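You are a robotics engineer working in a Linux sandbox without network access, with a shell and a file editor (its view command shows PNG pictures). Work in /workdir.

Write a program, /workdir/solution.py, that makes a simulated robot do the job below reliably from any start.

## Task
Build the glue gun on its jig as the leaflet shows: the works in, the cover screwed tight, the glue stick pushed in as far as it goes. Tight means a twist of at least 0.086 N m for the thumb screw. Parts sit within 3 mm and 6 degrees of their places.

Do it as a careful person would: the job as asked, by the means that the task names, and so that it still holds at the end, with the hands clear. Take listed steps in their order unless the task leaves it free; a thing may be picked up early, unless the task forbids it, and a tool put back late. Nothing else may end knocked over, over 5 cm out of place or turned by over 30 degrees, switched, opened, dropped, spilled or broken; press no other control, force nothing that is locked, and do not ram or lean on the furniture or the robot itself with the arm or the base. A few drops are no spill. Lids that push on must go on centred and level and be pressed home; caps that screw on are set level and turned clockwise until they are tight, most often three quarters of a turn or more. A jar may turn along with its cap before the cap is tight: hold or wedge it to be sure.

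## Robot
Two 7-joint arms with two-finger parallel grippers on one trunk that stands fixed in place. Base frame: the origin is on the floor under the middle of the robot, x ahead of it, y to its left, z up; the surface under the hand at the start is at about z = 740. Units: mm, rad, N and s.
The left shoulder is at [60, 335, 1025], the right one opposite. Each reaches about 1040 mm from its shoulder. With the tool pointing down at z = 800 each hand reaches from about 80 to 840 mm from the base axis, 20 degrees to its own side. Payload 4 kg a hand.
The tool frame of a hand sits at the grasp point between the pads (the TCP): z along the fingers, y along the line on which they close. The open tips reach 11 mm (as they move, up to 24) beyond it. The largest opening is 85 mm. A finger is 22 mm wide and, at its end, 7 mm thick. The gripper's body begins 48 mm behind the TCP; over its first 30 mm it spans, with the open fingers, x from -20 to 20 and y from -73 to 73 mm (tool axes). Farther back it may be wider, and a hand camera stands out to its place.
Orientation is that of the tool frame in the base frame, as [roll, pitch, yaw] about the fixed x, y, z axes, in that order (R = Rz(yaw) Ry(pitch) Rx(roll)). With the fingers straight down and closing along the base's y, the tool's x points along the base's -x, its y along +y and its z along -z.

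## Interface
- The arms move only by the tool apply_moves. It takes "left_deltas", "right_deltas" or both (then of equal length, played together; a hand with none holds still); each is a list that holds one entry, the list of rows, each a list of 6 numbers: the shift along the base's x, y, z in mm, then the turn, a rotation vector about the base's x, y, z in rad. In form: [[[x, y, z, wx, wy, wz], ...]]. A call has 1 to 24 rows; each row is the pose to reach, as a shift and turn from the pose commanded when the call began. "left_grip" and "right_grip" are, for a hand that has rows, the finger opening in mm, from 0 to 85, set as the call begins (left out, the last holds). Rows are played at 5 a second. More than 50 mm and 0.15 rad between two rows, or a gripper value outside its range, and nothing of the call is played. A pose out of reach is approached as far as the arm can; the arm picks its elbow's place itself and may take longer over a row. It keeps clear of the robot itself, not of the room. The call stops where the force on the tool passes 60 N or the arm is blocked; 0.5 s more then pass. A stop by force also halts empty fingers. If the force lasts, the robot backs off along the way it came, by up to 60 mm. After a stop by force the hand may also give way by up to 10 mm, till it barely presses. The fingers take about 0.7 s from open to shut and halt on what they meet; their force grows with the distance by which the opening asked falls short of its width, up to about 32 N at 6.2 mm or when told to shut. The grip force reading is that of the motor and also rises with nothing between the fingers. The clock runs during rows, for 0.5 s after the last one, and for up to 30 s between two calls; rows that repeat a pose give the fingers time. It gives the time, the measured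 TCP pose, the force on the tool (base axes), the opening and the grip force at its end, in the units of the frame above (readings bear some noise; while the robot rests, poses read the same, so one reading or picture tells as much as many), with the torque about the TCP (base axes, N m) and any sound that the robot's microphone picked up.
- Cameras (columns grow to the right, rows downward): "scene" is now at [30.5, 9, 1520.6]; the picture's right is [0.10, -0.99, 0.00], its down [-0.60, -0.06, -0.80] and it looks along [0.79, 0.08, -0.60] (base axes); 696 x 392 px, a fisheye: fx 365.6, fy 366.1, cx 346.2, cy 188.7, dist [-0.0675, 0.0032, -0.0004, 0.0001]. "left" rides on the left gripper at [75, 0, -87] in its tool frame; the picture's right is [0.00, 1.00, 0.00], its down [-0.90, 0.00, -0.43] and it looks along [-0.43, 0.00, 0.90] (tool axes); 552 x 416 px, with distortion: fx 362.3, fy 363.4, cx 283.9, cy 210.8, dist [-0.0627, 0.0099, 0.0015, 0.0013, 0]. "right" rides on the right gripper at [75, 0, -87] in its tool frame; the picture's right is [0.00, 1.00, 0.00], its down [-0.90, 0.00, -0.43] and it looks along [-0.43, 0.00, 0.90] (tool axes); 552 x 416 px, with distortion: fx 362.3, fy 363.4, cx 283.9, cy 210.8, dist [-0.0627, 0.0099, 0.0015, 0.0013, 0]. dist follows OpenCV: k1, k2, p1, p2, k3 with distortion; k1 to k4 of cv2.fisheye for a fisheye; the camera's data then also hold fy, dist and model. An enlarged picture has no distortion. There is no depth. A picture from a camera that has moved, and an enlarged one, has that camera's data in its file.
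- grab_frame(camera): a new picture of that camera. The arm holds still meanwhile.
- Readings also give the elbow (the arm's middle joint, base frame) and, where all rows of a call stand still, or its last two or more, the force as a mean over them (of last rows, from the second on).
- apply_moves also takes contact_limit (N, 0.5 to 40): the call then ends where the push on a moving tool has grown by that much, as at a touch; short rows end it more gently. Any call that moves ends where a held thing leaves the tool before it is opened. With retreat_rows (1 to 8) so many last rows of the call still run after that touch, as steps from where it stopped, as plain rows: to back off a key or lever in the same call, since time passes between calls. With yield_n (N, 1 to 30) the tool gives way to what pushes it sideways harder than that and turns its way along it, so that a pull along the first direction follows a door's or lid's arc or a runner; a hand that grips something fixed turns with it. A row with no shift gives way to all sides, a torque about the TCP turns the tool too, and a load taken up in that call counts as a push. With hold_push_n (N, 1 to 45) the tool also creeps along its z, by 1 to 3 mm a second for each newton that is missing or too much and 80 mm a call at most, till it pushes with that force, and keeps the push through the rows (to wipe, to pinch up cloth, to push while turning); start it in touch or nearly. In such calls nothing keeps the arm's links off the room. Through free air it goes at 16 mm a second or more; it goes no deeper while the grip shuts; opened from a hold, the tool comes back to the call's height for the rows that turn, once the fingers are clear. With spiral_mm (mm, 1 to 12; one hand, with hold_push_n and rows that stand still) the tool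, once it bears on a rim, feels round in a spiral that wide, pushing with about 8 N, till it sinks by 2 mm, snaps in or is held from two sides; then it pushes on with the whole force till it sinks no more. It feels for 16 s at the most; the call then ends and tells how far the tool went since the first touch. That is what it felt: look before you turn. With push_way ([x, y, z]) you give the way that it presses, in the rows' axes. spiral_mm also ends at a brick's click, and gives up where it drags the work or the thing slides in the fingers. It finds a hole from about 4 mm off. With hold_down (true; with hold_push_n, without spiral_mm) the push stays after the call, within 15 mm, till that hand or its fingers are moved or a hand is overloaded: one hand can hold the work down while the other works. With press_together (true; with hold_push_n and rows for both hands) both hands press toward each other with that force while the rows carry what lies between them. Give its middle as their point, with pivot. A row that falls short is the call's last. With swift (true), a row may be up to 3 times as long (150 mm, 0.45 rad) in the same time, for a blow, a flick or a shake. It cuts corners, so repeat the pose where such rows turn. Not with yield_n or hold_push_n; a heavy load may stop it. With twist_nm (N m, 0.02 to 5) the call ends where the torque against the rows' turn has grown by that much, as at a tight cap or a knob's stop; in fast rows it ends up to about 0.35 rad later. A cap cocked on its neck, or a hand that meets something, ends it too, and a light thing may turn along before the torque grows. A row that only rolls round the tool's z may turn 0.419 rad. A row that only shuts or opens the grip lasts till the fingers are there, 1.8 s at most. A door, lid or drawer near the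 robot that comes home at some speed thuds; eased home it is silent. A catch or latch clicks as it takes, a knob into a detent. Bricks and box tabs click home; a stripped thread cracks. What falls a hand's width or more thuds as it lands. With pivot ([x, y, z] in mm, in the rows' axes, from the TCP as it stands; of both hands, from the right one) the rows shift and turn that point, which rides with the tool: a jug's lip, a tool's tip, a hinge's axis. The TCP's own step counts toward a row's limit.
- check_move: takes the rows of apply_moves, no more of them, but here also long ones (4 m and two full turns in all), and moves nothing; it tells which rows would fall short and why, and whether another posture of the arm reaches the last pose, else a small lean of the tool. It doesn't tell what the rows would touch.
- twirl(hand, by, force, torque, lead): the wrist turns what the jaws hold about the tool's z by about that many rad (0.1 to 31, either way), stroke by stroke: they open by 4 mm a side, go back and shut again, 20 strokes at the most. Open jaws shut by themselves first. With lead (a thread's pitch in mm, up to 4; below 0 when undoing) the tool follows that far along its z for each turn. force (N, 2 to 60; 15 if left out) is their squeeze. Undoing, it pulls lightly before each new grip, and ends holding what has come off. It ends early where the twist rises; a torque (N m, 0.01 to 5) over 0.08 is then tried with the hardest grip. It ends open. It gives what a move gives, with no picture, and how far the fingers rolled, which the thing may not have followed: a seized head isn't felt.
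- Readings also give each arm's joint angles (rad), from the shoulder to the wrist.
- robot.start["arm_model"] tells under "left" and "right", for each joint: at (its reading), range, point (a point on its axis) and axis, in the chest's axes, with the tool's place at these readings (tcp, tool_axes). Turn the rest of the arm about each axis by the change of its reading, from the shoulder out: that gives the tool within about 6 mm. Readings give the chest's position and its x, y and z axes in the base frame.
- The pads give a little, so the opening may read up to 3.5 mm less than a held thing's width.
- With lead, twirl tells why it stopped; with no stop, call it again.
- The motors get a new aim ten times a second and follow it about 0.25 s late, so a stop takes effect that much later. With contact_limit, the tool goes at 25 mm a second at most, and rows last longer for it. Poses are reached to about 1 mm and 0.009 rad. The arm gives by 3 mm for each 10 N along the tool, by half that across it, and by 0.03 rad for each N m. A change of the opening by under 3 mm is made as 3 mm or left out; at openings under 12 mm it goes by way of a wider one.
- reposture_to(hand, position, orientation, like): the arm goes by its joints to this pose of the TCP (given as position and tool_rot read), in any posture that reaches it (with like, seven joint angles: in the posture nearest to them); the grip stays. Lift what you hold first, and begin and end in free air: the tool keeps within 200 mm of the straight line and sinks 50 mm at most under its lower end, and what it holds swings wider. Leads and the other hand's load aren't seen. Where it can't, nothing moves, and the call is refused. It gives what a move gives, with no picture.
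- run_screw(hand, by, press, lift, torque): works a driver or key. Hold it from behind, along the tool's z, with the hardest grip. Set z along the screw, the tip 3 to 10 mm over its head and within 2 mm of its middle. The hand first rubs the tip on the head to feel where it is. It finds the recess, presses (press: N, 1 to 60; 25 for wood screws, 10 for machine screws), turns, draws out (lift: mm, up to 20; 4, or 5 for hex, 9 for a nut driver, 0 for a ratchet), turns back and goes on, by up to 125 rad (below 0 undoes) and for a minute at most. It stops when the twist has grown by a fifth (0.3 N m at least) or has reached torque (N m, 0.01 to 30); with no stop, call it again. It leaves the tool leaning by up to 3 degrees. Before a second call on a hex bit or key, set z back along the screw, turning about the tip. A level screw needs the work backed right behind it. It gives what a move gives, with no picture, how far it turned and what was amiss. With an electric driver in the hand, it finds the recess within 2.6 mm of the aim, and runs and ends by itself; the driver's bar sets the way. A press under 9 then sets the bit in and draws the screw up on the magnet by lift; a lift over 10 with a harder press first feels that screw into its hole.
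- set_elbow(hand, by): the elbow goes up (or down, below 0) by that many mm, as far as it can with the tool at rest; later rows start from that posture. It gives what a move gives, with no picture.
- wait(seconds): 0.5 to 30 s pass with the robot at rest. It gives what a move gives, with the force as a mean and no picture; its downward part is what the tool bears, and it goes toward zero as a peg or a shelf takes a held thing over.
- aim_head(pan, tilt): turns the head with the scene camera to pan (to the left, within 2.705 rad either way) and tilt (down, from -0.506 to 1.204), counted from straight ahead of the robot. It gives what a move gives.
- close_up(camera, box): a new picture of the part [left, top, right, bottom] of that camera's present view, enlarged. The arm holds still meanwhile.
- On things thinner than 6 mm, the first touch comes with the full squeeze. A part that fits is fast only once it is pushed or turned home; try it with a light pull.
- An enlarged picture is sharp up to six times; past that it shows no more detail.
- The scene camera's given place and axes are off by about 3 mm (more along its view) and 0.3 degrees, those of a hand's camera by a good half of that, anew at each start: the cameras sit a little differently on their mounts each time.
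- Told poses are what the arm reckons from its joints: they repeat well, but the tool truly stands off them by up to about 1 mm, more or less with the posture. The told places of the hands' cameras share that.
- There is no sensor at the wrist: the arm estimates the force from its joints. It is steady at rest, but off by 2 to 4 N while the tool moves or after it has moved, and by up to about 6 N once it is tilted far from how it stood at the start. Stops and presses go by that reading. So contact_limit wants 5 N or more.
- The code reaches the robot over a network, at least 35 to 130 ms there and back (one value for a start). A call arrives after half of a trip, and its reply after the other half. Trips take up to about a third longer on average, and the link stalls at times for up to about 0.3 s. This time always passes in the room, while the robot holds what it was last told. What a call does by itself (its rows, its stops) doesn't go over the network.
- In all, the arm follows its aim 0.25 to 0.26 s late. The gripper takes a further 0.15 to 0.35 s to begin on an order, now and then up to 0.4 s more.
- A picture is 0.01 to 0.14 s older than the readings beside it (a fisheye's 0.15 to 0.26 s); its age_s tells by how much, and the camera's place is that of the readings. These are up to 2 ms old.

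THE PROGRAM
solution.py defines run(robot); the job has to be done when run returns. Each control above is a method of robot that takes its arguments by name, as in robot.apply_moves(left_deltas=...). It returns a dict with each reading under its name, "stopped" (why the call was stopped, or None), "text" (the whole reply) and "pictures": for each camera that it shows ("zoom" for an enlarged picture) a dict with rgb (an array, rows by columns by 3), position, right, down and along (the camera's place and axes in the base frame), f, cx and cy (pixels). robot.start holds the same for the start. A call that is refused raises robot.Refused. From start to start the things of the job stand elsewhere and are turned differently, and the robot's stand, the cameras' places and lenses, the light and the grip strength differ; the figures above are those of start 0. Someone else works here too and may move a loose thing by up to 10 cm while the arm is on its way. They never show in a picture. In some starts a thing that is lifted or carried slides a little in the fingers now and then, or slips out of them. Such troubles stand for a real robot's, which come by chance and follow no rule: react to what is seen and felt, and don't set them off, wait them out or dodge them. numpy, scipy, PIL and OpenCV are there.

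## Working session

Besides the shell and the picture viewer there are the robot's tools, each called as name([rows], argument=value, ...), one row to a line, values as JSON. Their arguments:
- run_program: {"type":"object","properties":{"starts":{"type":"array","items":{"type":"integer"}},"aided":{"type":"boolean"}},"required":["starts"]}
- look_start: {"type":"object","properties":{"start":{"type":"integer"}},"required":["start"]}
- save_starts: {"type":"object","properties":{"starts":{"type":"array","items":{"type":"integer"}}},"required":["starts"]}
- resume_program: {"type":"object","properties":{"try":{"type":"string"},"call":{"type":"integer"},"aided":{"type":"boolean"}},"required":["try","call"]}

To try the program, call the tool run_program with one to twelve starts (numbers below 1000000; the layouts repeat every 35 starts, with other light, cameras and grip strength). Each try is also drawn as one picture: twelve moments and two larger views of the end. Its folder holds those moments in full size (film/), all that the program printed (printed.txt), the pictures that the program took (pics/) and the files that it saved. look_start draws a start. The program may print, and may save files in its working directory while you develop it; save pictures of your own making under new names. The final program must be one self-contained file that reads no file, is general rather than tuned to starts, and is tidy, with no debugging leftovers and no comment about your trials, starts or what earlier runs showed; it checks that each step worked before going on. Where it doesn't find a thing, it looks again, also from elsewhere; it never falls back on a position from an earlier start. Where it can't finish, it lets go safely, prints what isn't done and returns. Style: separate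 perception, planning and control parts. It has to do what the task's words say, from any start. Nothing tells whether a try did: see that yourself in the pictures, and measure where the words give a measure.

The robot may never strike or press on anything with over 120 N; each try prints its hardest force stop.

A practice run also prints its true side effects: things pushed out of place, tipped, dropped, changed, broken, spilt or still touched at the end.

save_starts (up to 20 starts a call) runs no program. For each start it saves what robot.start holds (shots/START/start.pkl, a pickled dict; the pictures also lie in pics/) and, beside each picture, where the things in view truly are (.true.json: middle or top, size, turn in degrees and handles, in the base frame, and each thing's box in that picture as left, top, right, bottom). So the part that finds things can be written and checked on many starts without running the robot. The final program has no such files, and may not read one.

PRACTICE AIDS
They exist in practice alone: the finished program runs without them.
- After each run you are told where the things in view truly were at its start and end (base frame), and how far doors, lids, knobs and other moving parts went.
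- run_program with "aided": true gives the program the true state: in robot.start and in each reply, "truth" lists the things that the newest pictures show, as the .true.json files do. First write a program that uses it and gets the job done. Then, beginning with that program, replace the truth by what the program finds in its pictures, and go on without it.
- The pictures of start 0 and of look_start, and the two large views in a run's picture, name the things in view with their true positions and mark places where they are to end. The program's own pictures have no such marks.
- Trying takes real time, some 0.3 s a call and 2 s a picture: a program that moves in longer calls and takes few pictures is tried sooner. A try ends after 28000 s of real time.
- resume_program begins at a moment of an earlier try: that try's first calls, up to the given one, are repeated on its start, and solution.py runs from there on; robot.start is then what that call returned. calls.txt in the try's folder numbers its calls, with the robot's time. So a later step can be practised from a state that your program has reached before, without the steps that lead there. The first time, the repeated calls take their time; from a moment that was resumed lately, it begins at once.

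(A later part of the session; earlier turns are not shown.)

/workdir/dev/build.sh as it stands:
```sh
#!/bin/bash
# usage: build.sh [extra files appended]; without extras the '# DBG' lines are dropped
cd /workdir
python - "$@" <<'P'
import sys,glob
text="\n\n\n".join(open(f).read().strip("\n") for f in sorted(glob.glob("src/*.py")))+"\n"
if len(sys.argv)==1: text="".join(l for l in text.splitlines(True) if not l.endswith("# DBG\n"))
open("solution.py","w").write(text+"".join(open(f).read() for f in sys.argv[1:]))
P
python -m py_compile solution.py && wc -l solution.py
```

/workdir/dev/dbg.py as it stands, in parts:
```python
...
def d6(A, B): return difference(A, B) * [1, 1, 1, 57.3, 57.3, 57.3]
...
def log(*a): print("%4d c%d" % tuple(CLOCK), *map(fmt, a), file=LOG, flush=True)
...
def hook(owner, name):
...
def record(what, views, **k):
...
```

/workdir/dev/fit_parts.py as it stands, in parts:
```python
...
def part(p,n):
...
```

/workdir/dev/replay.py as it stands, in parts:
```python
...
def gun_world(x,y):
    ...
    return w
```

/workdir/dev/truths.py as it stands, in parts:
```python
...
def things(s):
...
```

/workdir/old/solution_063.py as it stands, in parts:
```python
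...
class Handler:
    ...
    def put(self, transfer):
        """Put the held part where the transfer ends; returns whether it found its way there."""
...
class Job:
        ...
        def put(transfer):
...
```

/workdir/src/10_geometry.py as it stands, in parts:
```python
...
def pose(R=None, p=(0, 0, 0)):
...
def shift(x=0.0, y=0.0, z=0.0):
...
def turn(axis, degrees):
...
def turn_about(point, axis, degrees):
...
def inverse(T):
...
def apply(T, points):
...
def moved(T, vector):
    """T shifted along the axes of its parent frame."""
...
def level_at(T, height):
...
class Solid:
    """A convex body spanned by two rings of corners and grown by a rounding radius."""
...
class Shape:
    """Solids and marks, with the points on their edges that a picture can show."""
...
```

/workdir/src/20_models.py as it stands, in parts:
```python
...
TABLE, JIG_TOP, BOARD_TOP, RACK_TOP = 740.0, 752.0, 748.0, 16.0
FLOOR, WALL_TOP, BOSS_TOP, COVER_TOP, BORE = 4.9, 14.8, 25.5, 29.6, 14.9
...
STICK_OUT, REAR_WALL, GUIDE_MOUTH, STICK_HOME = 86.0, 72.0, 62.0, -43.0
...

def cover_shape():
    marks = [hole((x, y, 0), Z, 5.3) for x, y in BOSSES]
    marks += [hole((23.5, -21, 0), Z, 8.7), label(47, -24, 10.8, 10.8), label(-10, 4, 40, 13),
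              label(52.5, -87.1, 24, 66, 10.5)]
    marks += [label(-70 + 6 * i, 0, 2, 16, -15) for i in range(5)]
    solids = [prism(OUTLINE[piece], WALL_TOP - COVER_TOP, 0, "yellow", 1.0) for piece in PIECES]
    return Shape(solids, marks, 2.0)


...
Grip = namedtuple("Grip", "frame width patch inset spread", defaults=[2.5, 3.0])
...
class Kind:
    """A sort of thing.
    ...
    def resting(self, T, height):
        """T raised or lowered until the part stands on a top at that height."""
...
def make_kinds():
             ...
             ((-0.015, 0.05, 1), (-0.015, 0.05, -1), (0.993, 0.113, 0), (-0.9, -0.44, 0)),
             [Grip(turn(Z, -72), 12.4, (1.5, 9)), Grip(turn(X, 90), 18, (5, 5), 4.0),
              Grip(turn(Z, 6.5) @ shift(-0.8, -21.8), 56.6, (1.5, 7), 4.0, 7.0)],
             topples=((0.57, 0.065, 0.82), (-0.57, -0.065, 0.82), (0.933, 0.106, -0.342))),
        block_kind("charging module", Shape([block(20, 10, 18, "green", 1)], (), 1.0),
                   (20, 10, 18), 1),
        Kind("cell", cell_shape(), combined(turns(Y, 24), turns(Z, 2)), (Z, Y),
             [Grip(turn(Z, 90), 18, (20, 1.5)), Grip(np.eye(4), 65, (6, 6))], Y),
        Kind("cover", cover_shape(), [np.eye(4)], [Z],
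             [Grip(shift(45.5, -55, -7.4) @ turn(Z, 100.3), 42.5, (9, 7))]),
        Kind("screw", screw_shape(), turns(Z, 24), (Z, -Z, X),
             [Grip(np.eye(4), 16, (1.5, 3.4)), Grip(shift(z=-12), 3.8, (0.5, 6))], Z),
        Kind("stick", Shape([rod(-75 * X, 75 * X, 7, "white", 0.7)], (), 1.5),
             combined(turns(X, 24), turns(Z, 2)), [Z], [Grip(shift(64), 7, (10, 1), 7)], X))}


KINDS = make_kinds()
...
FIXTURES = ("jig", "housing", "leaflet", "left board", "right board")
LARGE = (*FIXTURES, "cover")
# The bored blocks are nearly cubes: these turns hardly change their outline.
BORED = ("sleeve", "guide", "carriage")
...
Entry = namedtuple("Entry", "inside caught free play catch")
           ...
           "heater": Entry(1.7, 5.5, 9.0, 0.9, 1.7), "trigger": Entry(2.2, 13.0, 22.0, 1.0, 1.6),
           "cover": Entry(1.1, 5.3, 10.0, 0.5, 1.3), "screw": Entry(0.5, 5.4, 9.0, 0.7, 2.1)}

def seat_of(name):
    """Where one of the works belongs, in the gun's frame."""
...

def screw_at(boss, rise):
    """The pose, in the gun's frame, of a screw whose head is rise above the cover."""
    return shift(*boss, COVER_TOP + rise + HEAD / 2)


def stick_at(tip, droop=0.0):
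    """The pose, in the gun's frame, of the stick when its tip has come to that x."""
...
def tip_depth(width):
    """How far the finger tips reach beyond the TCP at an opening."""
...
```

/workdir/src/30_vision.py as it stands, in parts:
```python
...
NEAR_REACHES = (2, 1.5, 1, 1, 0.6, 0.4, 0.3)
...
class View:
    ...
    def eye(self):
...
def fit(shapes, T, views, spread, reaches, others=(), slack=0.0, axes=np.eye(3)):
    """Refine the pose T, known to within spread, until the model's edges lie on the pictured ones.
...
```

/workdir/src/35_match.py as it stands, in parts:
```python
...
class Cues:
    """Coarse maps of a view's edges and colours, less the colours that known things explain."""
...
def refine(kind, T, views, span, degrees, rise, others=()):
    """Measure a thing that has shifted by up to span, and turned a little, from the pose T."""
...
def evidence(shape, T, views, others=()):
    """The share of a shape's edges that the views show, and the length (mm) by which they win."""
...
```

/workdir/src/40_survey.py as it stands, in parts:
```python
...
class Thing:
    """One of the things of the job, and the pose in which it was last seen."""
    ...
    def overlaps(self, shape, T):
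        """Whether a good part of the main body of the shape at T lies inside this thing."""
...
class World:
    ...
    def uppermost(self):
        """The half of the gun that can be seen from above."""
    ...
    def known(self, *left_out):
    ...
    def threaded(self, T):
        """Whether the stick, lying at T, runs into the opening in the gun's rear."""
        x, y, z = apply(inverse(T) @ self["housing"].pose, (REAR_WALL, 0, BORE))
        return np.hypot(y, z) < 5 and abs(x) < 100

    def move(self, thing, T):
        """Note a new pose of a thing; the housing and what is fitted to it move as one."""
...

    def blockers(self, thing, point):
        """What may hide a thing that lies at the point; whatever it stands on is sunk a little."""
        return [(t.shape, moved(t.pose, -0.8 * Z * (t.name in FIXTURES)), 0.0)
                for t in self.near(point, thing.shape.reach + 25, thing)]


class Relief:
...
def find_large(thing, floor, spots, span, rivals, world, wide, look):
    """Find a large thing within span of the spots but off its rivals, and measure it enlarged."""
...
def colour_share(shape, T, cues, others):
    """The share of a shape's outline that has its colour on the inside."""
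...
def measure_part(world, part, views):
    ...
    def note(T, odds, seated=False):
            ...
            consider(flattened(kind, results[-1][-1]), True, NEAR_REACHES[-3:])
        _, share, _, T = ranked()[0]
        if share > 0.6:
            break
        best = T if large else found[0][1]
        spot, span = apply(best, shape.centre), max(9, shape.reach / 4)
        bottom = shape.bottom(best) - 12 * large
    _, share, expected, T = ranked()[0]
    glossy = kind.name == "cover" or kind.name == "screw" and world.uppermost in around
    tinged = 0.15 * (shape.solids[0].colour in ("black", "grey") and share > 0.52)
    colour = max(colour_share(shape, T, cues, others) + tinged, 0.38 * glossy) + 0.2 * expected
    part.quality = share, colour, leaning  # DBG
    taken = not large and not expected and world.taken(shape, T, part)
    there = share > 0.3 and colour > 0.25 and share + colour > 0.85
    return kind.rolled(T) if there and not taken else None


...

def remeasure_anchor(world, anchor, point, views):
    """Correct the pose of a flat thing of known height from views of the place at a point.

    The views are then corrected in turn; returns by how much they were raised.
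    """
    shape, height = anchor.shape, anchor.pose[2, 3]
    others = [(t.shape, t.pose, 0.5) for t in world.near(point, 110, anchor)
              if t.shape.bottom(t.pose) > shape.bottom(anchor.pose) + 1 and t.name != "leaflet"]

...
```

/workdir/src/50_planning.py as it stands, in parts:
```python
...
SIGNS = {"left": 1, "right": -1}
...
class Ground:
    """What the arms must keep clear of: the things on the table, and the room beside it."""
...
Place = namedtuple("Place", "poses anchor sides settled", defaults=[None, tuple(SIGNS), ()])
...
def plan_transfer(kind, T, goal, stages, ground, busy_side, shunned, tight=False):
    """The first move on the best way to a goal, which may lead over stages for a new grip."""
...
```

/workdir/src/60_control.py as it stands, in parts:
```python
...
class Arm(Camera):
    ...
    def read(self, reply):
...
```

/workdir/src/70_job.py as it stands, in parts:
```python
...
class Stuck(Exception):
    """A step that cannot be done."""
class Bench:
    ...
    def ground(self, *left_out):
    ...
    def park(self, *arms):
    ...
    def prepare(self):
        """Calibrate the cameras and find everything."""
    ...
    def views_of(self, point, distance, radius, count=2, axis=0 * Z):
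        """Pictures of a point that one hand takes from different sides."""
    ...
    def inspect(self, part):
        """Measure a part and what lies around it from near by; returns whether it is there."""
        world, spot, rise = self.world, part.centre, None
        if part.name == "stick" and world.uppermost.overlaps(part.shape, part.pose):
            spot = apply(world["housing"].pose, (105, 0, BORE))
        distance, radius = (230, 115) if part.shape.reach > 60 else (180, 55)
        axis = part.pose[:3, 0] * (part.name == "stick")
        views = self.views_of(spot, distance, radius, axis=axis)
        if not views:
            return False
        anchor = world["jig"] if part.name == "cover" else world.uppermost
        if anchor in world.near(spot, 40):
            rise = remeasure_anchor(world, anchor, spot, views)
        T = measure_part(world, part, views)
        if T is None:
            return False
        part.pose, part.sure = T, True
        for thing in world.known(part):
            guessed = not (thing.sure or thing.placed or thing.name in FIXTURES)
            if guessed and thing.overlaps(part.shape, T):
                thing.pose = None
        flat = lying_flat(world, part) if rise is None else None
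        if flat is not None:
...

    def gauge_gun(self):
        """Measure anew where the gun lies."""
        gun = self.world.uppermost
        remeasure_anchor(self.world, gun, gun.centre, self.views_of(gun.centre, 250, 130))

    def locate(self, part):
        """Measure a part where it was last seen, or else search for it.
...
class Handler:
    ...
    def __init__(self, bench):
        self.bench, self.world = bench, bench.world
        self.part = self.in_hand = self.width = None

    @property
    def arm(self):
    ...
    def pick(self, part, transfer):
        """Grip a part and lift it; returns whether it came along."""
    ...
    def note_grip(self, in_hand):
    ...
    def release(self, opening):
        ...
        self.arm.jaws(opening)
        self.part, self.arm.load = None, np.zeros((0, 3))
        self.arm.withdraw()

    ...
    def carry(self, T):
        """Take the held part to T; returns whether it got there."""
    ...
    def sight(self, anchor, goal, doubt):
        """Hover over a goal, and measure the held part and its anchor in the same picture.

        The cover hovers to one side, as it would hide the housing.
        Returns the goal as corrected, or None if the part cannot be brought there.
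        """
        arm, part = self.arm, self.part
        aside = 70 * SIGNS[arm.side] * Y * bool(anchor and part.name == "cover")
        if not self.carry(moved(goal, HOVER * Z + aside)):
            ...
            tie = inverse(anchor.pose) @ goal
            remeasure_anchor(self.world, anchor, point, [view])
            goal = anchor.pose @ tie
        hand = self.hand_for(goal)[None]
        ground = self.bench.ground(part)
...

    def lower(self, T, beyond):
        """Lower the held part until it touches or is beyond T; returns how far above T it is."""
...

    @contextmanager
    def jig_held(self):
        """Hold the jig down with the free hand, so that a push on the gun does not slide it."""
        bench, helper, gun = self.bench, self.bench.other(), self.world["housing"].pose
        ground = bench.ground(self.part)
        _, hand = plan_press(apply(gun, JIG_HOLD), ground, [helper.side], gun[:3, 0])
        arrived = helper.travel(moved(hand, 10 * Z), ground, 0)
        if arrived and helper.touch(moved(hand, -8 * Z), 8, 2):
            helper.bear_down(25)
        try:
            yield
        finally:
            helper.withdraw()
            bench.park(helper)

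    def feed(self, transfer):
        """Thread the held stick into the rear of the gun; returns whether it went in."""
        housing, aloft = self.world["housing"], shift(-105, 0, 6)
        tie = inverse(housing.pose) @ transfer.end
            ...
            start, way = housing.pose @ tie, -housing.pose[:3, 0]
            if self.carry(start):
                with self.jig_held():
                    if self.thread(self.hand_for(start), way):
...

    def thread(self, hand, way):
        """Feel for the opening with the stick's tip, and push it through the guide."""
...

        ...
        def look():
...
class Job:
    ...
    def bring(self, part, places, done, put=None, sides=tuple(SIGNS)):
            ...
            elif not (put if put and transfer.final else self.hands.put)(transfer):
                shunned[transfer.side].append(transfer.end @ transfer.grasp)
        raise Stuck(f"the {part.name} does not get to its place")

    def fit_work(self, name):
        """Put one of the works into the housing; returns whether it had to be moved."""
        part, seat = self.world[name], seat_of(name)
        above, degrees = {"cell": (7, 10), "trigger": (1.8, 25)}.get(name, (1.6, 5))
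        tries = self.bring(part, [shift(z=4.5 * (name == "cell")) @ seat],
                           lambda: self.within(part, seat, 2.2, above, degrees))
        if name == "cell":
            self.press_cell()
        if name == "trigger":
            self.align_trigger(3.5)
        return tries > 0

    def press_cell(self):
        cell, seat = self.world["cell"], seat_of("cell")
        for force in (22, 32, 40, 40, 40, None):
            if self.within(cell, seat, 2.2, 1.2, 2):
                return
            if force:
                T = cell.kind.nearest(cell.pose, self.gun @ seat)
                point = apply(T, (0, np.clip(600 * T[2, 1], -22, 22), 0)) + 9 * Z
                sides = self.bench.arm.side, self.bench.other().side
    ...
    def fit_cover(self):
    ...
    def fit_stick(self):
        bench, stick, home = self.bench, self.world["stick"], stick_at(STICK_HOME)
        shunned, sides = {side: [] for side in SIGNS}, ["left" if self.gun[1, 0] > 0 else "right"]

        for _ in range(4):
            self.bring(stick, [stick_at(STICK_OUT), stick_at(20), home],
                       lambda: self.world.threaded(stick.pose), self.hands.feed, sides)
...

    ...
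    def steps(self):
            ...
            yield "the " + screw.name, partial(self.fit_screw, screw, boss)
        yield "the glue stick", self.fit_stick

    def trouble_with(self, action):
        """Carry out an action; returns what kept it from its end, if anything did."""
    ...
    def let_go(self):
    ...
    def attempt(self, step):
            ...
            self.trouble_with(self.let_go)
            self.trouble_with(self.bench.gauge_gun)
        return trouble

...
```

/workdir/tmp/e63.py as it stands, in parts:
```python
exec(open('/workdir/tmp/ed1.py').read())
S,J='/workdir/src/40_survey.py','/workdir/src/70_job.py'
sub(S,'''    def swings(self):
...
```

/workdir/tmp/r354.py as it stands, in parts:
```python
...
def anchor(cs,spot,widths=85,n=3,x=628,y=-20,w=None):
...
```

```bash
cd /workdir
sed -n '/^# A grip\|^Grip\|^class Grip/,+7p' src/20_models.py | head -14; grep -n "Grip = " -B4 src/20_models.py | head; sed -n '/^class Ground/,/^def plan_transfer/p' src/50_planning.py | grep -v '^$' | awk '/^def plan_route|^def plan_view/{skip=1;print;next} /^(def|class|@|[A-Z#])/{skip=0} !skip'; tail -4 src/40_survey.py; grep -n "class Shape" -A14 src/10_geometry.py
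```

```text
Grip = namedtuple("Grip", "frame width patch inset spread", defaults=[2.5, 3.0])


def block_grips(length, width, height, radius):
    a, b, c = np.array([length, width, height]) / 2 - radius
    return [Grip(np.eye(4), width, (a, c)), Grip(turn(Z, 90), length, (b, c)),
            Grip(turn(X, 90), height, (a, b))]

131-
132-
133-# Two opposite faces: frame's y runs from one to the other; patch is their half size in x and z.
134-# What the pads cover of it should lie inset from their edges, and be spread widely enough.
135:Grip = namedtuple("Grip", "frame width patch inset spread", defaults=[2.5, 3.0])
class Ground:
    """What the arms must keep clear of: the things on the table, and the room beside it."""
    def __init__(self, world, *left_out):
        leaflet, self.middle = world["leaflet"].pose, world.middle
        self.sheet = None if leaflet is None else leaflet @ turn(Y, LEAFLET_LEAN) @ shift(-4)
        self.reliefs = [Relief(world.bodies(*left_out), margin) for margin in (0.3, 1.5, 4.0, 8.0)]
    def strain(self, side, poses):
        """What it costs the arm to hold the hand poses: infinite beyond its range."""
        stretch, roll, bend, twist = posture(side, poses)
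        aside = sprawl(side, poses) - SIGNS[side] * self.middle[1]
        over, cost = SIGNS[side] * (self.middle[1] - poses[..., 1, 3]), 0.0
        for value, easy, limit in ((stretch, 690, LONGEST), (-stretch, -380, -280),
                                   (abs(roll), 135, 163), (bend, 95, 108), (-bend, -40, -25),
                                   (twist, 85, 115), (aside, ELBOW_ROOM - 40, ELBOW_ROOM),
                                   (over, CROSSING - 70, CROSSING)):
            share = np.maximum(value - easy, 0) / (limit - easy)
            cost = cost + np.where(share > 1, np.inf, 3 * share ** 2)
        return cost
    def leeway(self, points, half_width=np.inf):
        """How far the last axis of points stays in front of the leaflet, or beside its edge."""
        if self.sheet is None:
            return np.full(points.shape[:-2], np.inf)
        ahead, aside = np.moveaxis((self.sheet[:3, 3] - points) @ self.sheet[:3, :2], -1, 0)
        return np.maximum(ahead, abs(aside) - half_width).min(-1)
    def headroom(self, points):
        """How far the last axis of points stays above the height for travel."""
        return (points[..., 2] - np.maximum(CRUISE, self.reliefs[-1].under(points) + 8)).min(-1)
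    def cramp(self, poses, width, opening):
        """What it costs that the hand comes near things: infinite where it would touch them."""
        cost = np.zeros(len(poses))
        for outline, prices in zip(hand_skin(width, opening),
                                   ((np.inf, 5.0, 0.8, 0.2), (np.inf, np.inf, 6.0, 2.0))):
            for first in range(0, len(poses), 1000):
                points = apply_all(poses[first:first + 1000], outline)
                cells, part = Relief.cells(points), cost[first:first + 1000]
                for relief, price in zip(self.reliefs, prices):
                    part[(points[..., 2] < relief.heights.take(cells)).any(1)] += price
                leeway = self.leeway(points, 216)
                part += np.where(leeway < 6, np.inf, np.interp(leeway, (6, 22), (4, 0)))
        return cost
def backed(poses, distance):
    """Hand poses drawn back as steeply as can be without moving across the pads."""
    pads = poses[..., :3, 1]
    result = poses.copy()
    result[..., :3, 3] += distance * unit(Z - pads * pads[..., 2:])
    return result
Grasps = namedtuple("Grasps", "poses widths costs")
@lru_cache(maxsize=None)
def grasps_of(kind):
    """The hand poses, in a part's frame, that hold it; those on a small patch cost more."""
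    poses, widths, costs = [], [], []
    bites, asides = (3, 4.5, 6, 8, 11, 14), (0, 3.5, -3.5, 7, -7, 10, -10)
    ticks = np.array(list(itertools.product(np.linspace(-1, 1, 13), [0], np.linspace(-1, 1, 13))))
    for grip, angle in itertools.product(kind.grips, range(0, 360, 5)):
        frame = grip.frame @ turn(Y, angle)
        patch = apply(turn(Y, -angle), ticks * (grip.patch[0], 0, grip.patch[1]))
        body = apply(inverse(frame), kind.shape.points)
        wide = body[abs(body[:, 1]) > grip.width / 2 + 0.5]
        for bite, aside in itertools.product(bites, asides):
            tip = patch[:, 2].min() + bite
            held = patch[(patch[:, 2] <= tip) & (abs(patch[:, 0] - aside) <= 11)]
            if len(held) < 12 or tip - held[:, 2].min() < 2.5 or tip - body[:, 2].min() > 55:
                continue
            if ((wide[:, 2] < tip + 0.8) & (abs(wide[:, 0] - aside) < 11.8)).any():
                continue
            spread = np.linalg.norm(held.std(0))
            inset = min(tip - held[:, 2].mean(), 11 - abs(held[:, 0].mean() - aside))
            cost = (grip.spread / spread) ** 2 + (grip.inset / inset) ** 2 + abs(aside) / 14
            for flip in (0, 180):
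                poses.append(frame @ shift(aside, 0, tip - tip_depth(grip.width)) @ turn(Z, flip))
                widths.append(grip.width)
                costs.append(cost)
    poses = np.array(poses)
    fingerprint = (kind.symmetries[:, None] @ poses * np.log(np.arange(2, 18)).reshape(4, 4))
    distinct = np.unique(fingerprint.sum((2, 3)).min(0).round(5), return_index=True)[1]
    return Grasps(poses[distinct], np.array(widths)[distinct], np.array(costs)[distinct])
def opening_for(width, tight):
    """How wide the fingers open around a part."""
    return max(width + (3.5 if tight else 7), 12.5)
def aversion(poses, failures):
    """What it costs that hand poses are like ones that have failed."""
    like = np.c_[np.full((4, 3), 0.3), [25] * 4]
    return sum(12 * (abs(poses - failed) < like).all((-2, -1)) for failed in failures)
def holding_costs(kind, stations, ground, tight, shunned):
    """The cost, by arm, symmetry and grasp, of holding a part at all of the stations."""
    grasps = grasps_of(kind)
    total = np.zeros((len(SIGNS), len(kind.symmetries), len(grasps.poses)), np.float32)
    for T in stations:
        poses = (T @ kind.symmetries)[:, None] @ grasps.poses
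        tilt = np.degrees(np.arccos(np.clip(-poses[..., 2, 2], -1, 1)))
        slant = np.degrees(np.arcsin(np.clip(abs(poses[..., 2, 1]), 0, 1)))
        total += np.where((tilt < 57) & (slant < 46),
                          (tilt / (22 if tight else 40)) ** 2 + (slant / 18) ** 2, np.inf)
        for side, costs in zip(SIGNS, total):
            left = np.isfinite(costs)
            costs[left] += ground.strain(side, shift(z=20) @ poses[left])
            costs += aversion(poses, shunned[side])
        for width in np.unique(grasps.widths):
            left = np.isfinite(total).any(0) & (grasps.widths == width)
            opening = opening_for(width, tight)
            total[:, left] += ground.cramp(poses[left], width, opening)
            left &= np.isfinite(total).any(0) & (slant > 8)
            total[:, left] += ground.cramp(backed(poses[left], 8), width, opening) / 2
    return total
# A place: poses that a held part must reach, the thing they are tied to, the arms that may serve,
# and the poses into which the part tips once it is let go, if it does.
Place = namedtuple("Place", "poses anchor sides settled", defaults=[None, tuple(SIGNS), ()])
# The part lies at start; the hand holds it by grasp (in its frame) and takes it to end.
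Transfer = namedtuple("Transfer", "side width opening grasp start end anchor final cost")
def plan_transfer(kind, T, goal, stages, ground, busy_side, shunned, tight=False):

def alike(first, second):
    """1 if the lobes stand the same in two pictures, -1 if they have turned by half a lobe."""
    return np.vdot(first, second).real / (np.linalg.norm(first) * np.linalg.norm(second) + 1e-12)
177:class Shape:
178-    """Solids and marks, with the points on their edges that a picture can show."""
179-
180-    def __init__(self, solids, marks=(), spacing=1.5):
181-        self.solids, self.marks = list(solids), list(marks)
182-        rows = []
183-        for k, s in enumerate(self.solids):
184-            count = len(s.edges)
185-            rows.append(np.c_[s.corners[s.edges[:, 0]], s.corners[s.edges[:, 1]],
186-                              s.normals[s.faces[:, 0]], s.normals[s.faces[:, 1]],
187-                              np.full(count, s.radius), np.full(count, k)])
188-        for m in self.marks:
189-            count = len(m.outline)
190-            rows.append(np.c_[m.outline, np.roll(m.outline, -1, 0), np.tile(m.normal, (count, 2)),
191-                              np.zeros(count), np.full(count, -1)])
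```

```bash
cd /workdir && grep -n "^class Solid" -A14 src/10_geometry.py; grep -n "^def prism" -A10 src/10_geometry.py; grep -n "^def evidence" -A22 src/35_match.py; grep -n "^def level_at" -A4 src/*.py; python - <<'E'
import re
def sub(f,a,b):
    s=open(f).read(); assert s.count(a)==1,(f,a,s.count(a)); open(f,'w').write(s.replace(a,b))
m='src/20_models.py'
sub(m,'def cover_shape():\n','def cover_shape(depth):\n')
sub(m,'WALL_TOP - COVER_TOP, 0, "yellow", 1.0)','-depth, 0, "yellow", 1.0)')
sub(m,'cover_shape(), [np','cover_shape(COVER_TOP - WALL_TOP), [np')
sub(m,'''"screw": Entry(0.5, 5.4, 9.0, 0.7, 2.1)}''','''"screw": Entry(0.5, 5.4, 9.0, 0.7, 2.1),
           "gun": Entry(2.5, 10.5, 13.0, 0.8, 5.0)}''')
sub(m,'''def screw_at(''','''@lru_cache(maxsize=None)
def whole_gun(shut):
    """The gun as one thing, in the frame of its uppermost half."""
    body = cover_shape(COVER_TOP) if shut else KINDS["housing"].shape
    base = shift(z=-COVER_TOP * shut)
    trigger = [Solid(*np.split(apply(base @ seat_of("trigger"), s.corners), 2), s.radius, s.colour)
               for s in KINDS["trigger"].shape.solids]
    return Kind("gun", Shape(body.solids + trigger, body.marks, 2.0),
                grips=[Grip(base @ shift(-18, -10, 8), 64, (4, 5), 5.0)])


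def screw_at(''')
s='src/40_survey.py'
sub(s,'''        return np.hypot(y, z) < 5 and abs(x) < 100
''','''        return np.hypot(y, z) < 6.5 and abs(x) < 100
''')
sub(s,'''    def blockers(self, thing, point):''','''    @contextmanager
    def gun_as_one(self):
        """Treat the housing and what is fitted to it as one loose thing for a while."""
        gun, before = Thing("gun", whole_gun(self["cover"].placed)), self.uppermost.pose
        fitted = {thing: thing.pose for thing in self.known() if thing.placed}
        self.things["gun"], gun.pose = gun, before
        for thing in fitted:
            thing.pose = None
        try:
            yield gun
        finally:
            del self.things["gun"]
            for thing, T in fitted.items():
                thing.pose = T
            if gun.pose is not None:
                self.move(self.uppermost, level_at(gun.pose, before[2, 3]))

    def blockers(self, thing, point):''')
sub(s,'''    glossy = kind.name == "cover" or kind''','''    glossy = kind.name in SHELLS or kind''')
sub(m,'''LARGE = (*FIXTURES, "cover")
''','''LARGE, SHELLS = (*FIXTURES, "cover"), ("cover", "gun")
''')
sub(s,'''def remeasure_anchor(''','''def measure_droop(cover, stick, hand, view):
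    """The pose of the held stick from a side view of it and the gun.

    The hand's own camera cannot tell whether the stick has swung up or down between the pads.
    """
    shape, pads = stick.shape, apply(hand, (0, 0, tip_depth(0) - 6))
    view.pose = cover.pose @ inverse(refine(cover.kind, cover.pose, [view], 9, 1.5, 1)) @ view.pose
    cues, results = [Cues(view, stick.centre, 1.2)], []
    for angle in np.arange(-8, 8.1, 0.8):
        T = fit(shape, turn_about(pads, hand[:3, 1], angle) @ stick.pose, [view],
                (0.5, 0.2, 1, 1e-3, 0.01, 1e-3), NEAR_REACHES[1:], axes=hand[:3, :3])
        results.append((evidence(shape, T, [view])[0] * colour_share(shape, T, cues, ()), T))
    share, T = max(results, key=lambda result: result[0])
    swung = np.linalg.norm(apply(T, shape.corners) - apply(stick.pose, shape.corners), axis=1)
    stick.quality = share, apply(T, (-75 * X, 75 * X)) - apply(stick.pose, (-75 * X, 75 * X)), T  # DBG
    return T if share > 0.3 and swung.max() > 2.2 else stick.pose


def remeasure_anchor(''')
j='src/70_job.py'
sub(j,'''        if part.name == "stick" and world.uppermost.overlaps(part.shape, part.pose):
''','''        if part.name == "stick" and world.threaded(part.pose):
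''')
sub(j,'''world["jig"] if part.name == "cover" else''','''world["jig"] if part.name in SHELLS else''')
sub(j,'''    def gauge_gun(self):
        """Measure anew where the gun lies."""
        gun = self.world.uppermost
        remeasure_anchor(self.world, gun, gun.centre, self.views_of(gun.centre, 250, 130))
''','''    def locate_gun(self, gun):
        """Measure the gun as a whole; it may have been dragged across its jig."""
        if not self.inspect(gun):
            self.park(*self.arms.values())
            middle = self.world.middle
            wide = Cues(self.head.look(middle, 420), middle, 4.0)
            find_large(gun, JIG_TOP, [middle], 200, [], self.world, wide, self.head.look)
            if gun.pose is None or not self.inspect(gun):
                raise Stuck("the gun is nowhere to be seen")
''')
sub(j,'''        self.part = self.in_hand = self.width = None
''','''        self.part = self.in_hand = self.width = self.first_rise = None
''')
sub(j,'''        The cover hovers to one side, as it would hide the housing.
        Returns the goal as corrected, or None if the part cannot be brought there.
''','''        The cover or the gun hovers to one side, as it would hide its anchor. Returns the goal as
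        corrected, or None if the part cannot be brought there or has lifted the anchor.
''')
sub(j,'''bool(anchor and part.name == "cover")''','''bool(anchor and part.name in SHELLS)''')
sub(j,'''            remeasure_anchor(self.world, anchor, point, [view])
            goal = anchor.pose @ tie
''','''            rise = remeasure_anchor(self.world, anchor, point, [view])
            self.first_rise = rise if self.first_rise is None else self.first_rise
            if anchor.placed and rise < self.first_rise - 2.2:
                return None
            goal = anchor.pose @ tie
''')
sub(j,'''        self.part, self.arm.load = None, np.zeros((0, 3))
''','''        self.part, self.first_rise, self.arm.load = None, None, np.zeros((0, 3))
''')
sub(j,'''                shunned[transfer.side].append(transfer.end @ transfer.grasp)
        raise Stuck(f"the {part.name} does not get to its place")
''','''                shunned[transfer.side].append(transfer.end @ transfer.grasp)
                if transfer.final:
                    self.seat_gun()
        raise Stuck(f"the {part.name} does not get to its place")

    def seat_gun(self):
        """See that the gun lies between the pegs of its jig, and put it back if it does not."""
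        bench, jig, shunned = self.bench, self.world["jig"], {side: [] for side in SIGNS}
        with self.world.gun_as_one() as gun:
            for _ in range(6):
                bench.locate_gun(gun)
                seat = gun.kind.resting(jig.pose, JIG_TOP)
                off = apply(gun.pose, gun.shape.corners) - apply(seat, gun.shape.corners)
                gun.off = np.linalg.norm(off[:, :2], axis=1).max(), off[:, 2].min(), off[:, 2].max(); log("  OFF", gun.off)  # DBG
                if np.linalg.norm(off[:, :2], axis=1).max() < 8 and off[:, 2].max() < 5:
                    return
                print("The gun has come out of its jig; putting it back.")
                transfer = plan_transfer(gun.kind, gun.pose, Place([seat], jig), [],
                                         bench.ground(gun), bench.arm.side, shunned)
                if transfer and not (self.hands.pick(gun, transfer) and self.hands.put(transfer)):
                    shunned[transfer.side].append(transfer.start @ transfer.grasp)
        raise Stuck("the gun does not go back into its jig")
''')
sub(j,'''        yield "the glue stick", self.fit_stick
''','''        yield "the glue stick", self.fit_stick
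        yield "the last check of the gun in its jig", self.seat_gun
''')
sub(j,'''else "right"]

        for _ in range(4):
''','''else "right"]
        self.seat_gun()
        for _ in range(4):
''')
sub(j,'self.trouble_with(self.bench.gauge_gun)','self.trouble_with(self.seat_gun)')
sub(j,'''            if self.carry(start):
                with self.jig_held():''','''            if self.line_up(start):
                with self.jig_held():''')
sub(j,'''    def thread(self, hand, way):''','''    def line_up(self, start):
        """Bring the held stick into line with the gun's bore; returns whether it got there."""
        stick, cover = self.part, self.world["cover"]
        if not self.carry(start):
            return False
        view = self.bench.head.look(apply(cover.pose, (90, -40, 0)), 160)
        self.note_grip(inverse(self.arm.pose) @ measure_droop(cover, stick, self.arm.pose, view))
        return self.carry(start)

    def thread(self, hand, way):''')
E
cat >> dev/dbg.py <<'E'
@hook(G, "measure_droop")
def _(f, cover, stick, hand, view):
    record("droop", [view], hand=hand); P = view.pose; T = f(cover, stick, hand, view); q = stick.quality
    log("  droop", q[0], "tip", q[1][0], "end", q[1][1], "USED" if T is not stick.pose else "", "head", apply(view.pose @ inverse(P), stick.centre) - stick.centre, note(view, [(stick.shape, q[2]), (cover.shape, cover.pose)], "droop")); return T
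E
cat > dev/y20.py <<'E'
def knock(job, offset):
    w, b, h = job.world, job.bench, job.hands
    keep = {t: t.pose for t in w.known() if t.placed or t.name == "jig"}
    with w.gun_as_one() as gun:
        goal = gun.pose @ offset
        tr = plan_transfer(gun.kind, gun.pose, Place([moved(goal, 8 * Z)]), [], b.ground(gun), b.arm.side, {s: [] for s in SIGNS})
        if h.pick(gun, tr):
            h.carry(moved(goal, 26 * Z)); h.lower(moved(goal, 8 * Z), 1); h.release(76)
    for t, T in keep.items(): t.pose = T
def experiment(job):
    w, b, h = job.world, job.bench, job.hands
    rng = np.random.default_rng(int(abs(b.arms["left"].pose[:3, 3]).sum() * 10))
    def offset(far):
        a = rng.uniform(0, 360); T = shift(*apply(turn(Z, a), 4 * X)) @ turn(Z, rng.uniform(-2, 2))
        if far == 1: T = turn_about((0, 10, 0), Z, rng.choice([-3, 3]))
        if far == 2: T = shift(rng.uniform(-25, 10), rng.uniform(-60, -35)) @ turn(Z, rng.uniform(-14, 14))
        log("== KNOCK", d6(T, np.eye(4))); return T
    b.prepare(); log("== check open"); job.seat_gun()
    if rng.random() < 0.4:
        knock(job, offset(rng.integers(2))); job.trouble_with(job.seat_gun)
    job.check_works = lambda: None
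    log("== cover"); job.fit_cover(); log("== check shut"); job.seat_gun()
    knock(job, offset(rng.integers(3))); job.trouble_with(job.seat_gun)
    log("== stick"); stick = w["stick"]; b.locate(stick)
    tr = plan_transfer(stick.kind, stick.pose, Place([job.gun @ stick_at(x) for x in (STICK_OUT, 20, STICK_HOME)], w["cover"], ["right"]), [], b.ground(stick), "right", {s: [] for s in SIGNS})
    if h.pick(stick, tr):
        tie = inverse(job.gun) @ tr.end; h.sight(w["cover"], job.gun @ shift(-105, 0, 6) @ tie, True); true = h.in_hand
        for angle in (0, 3, -2):
            log("== bias", angle); h.note_grip(turn_about((0, 0, 17), Y, angle) @ true); h.line_up(job.gun @ tie)
            log("   left over at tip", apply(h.in_hand, -75 * X) - apply(true, -75 * X))
    job.let_go()
E
dev/build.sh dev/dbg.py dev/y20.py
cat > tmp/t1.py <<'E'
exec(open('/workdir/dev/replay.py').read())
for x,y in ((628,-20),(678,-20),(678,80)):
  for shut in (True,False):
    w=gun_world(x,y); w['cover'].placed=shut
    if not shut: w['cover'].pose=None
    with w.gun_as_one() as gun:
        t=time.time(); tr=plan_transfer(gun.kind,gun.pose,Place([gun.kind.resting(w['jig'].pose,JIG_TOP)],w['jig']),[],Ground(w,gun),'right',{s:[] for s in SIGNS})
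        print(shut,gun.shape.centre,gun.shape.reach,gun.kind.resting(w['jig'].pose,JIG_TOP)[2,3],tr and (tr.side,tr.opening,tr.cost,apply(tr.grasp,tip_depth(64)*Z),tr.grasp[:3,2]),time.time()-t)
E
python tmp/t1.py
```

```text
102:class Solid:
103-    """A convex body spanned by two rings of corners and grown by a rounding radius."""
104-
105-    def __init__(self, low, high, radius, colour):
106-        n = len(low)
107-        i, j = np.arange(n), (np.arange(n) + 1) % n
108-        self.corners = np.vstack([low, high])
109-        self.radius, self.colour = radius, colour
110-        self.centre = self.corners.mean(0)
111-        self.reach = np.linalg.norm(self.corners - self.centre, axis=1).max() + radius
112-        cap = np.cross(low - low.mean(0), low[j] - low.mean(0)).sum(0)
113-        normals = unit(np.vstack([np.cross(low[j] - low, high - low), cap, cap]))
114-        anchors = np.vstack([low, low[0], high[0]])
115-        self.normals = normals * np.sign(((anchors - self.centre) * normals).sum(1))[:, None]
116-        self.offsets = (anchors * self.normals).sum(1) + radius
133:def prism(outline, z0, z1, colour, radius=0.0, frame=np.eye(4)):
134-    """A convex outline (counter-clockwise) drawn out from z0 to z1."""
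135-    outline = np.asarray(outline, float)
136-    along = unit(np.roll(outline, -1, 0) - outline)
137-    inward = np.c_[-along[:, 1], along[:, 0]]
138-    before = np.roll(inward, 1, 0)
139-    core = outline + radius * (inward + before) / (1 + (inward * before).sum(1))[:, None]
140-    rings = [apply(frame, np.c_[core, np.full(len(core), z)]) for z in (z0 + radius, z1 - radius)]
141-    return Solid(*rings, radius, colour)
142-
143-
177:def evidence(shape, T, views, others=()):
178-    """The share of a shape's edges that the views show, and the length (mm) by which they win."""
179-    shown = length = 0.0
180-    for view in views:
181-        trace = Trace(view, shape, T, others)
182-        if len(trace.points) > 5:
183-            slack = 0.25 + 0.6 * trace.pixel
184-            error, contrast = trace.edges(2 * slack)
185-            weights = np.where(trace.outline, 1, 0.5) * trace.length
186-            shown += weights @ (contrast / (contrast + 4) * np.exp(-(error / slack) ** 2 / 2))
187-            length += weights.sum()
188-    return shown / max(length, 1.0), shown - 0.3 * length
189-
190-
191-def bore_odds(shape, T, views, others):
192-    """Below 1 for a bored block if the views show round mouths on other faces than its ends."""
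193-    half, doubt = shape.corners.max(0) + shape.radii[0], 0.0
194-    for view, k in itertools.product(views, range(3)):
195-        normal = T[:3, k] * np.sign((view.eye - T[:3, 3]) @ T[:3, k])
196-        centre = T[:3, 3] + half[k] * normal
197-        facing = unit(view.eye - centre) @ normal
198-        rings = np.array([circle(centre, normal, diameter) for diameter in (10.2, 13.8)])
199-        seen = view.sees(rings[1], others) & (rings[1, :, 2] > centre[2] - 4)
src/10_geometry.py:89:def level_at(T, height):
src/10_geometry.py-90-    return moved(levelled(T), Z * (height - T[2, 3]))
src/10_geometry.py-91-
src/10_geometry.py-92-
src/10_geometry.py-93-def grid(xs, ys, z):
2943 solution.py
True [ -0.424 -66.976 -14.654] 116.85021882977996 781.6 ('right', np.int64(71), np.float64(4.157689965883522), array([-18. , -10. , -27.6]), array([ 0.,  0., -1.])) 0.18723821640014648
False [ -0.5  -67.    12.75] 116.91687485132333 752.0 ('right', np.int64(71), np.float64(4.157689965883522), array([-18., -10.,   2.]), array([ 0.,  0., -1.])) 0.17032074928283691
True [ -0.424 -66.976 -14.654] 116.85021882977996 781.6 ('left', np.int64(71), np.float64(8.132714446531859), array([-17.249, -10.   , -23.211]), array([ 0.423,  0.   , -0.906])) 0.02164316177368164
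False [ -0.5  -67.    12.75] 116.91687485132333 752.0 ('right', np.int64(71), np.float64(7.606932791995912), array([-25.096, -10.   ,   9.347]), array([-0.423,  0.   , -0.906])) 0.032471656799316406
True [ -0.424 -66.976 -14.654] 116.85021882977996 781.6 ('left', np.int64(71), np.float64(6.082242644539669), array([-17.586, -10.   , -23.945]), array([ 0.174,  0.   , -0.985])) 0.027351856231689453
False [ -0.5  -67.    12.75] 116.91687485132333 752.0 ('left', np.int64(71), np.float64(6.082242644539669), array([-17.586, -10.   ,   5.655]), array([ 0.174,  0.   , -0.985])) 0.03775978088378906
```

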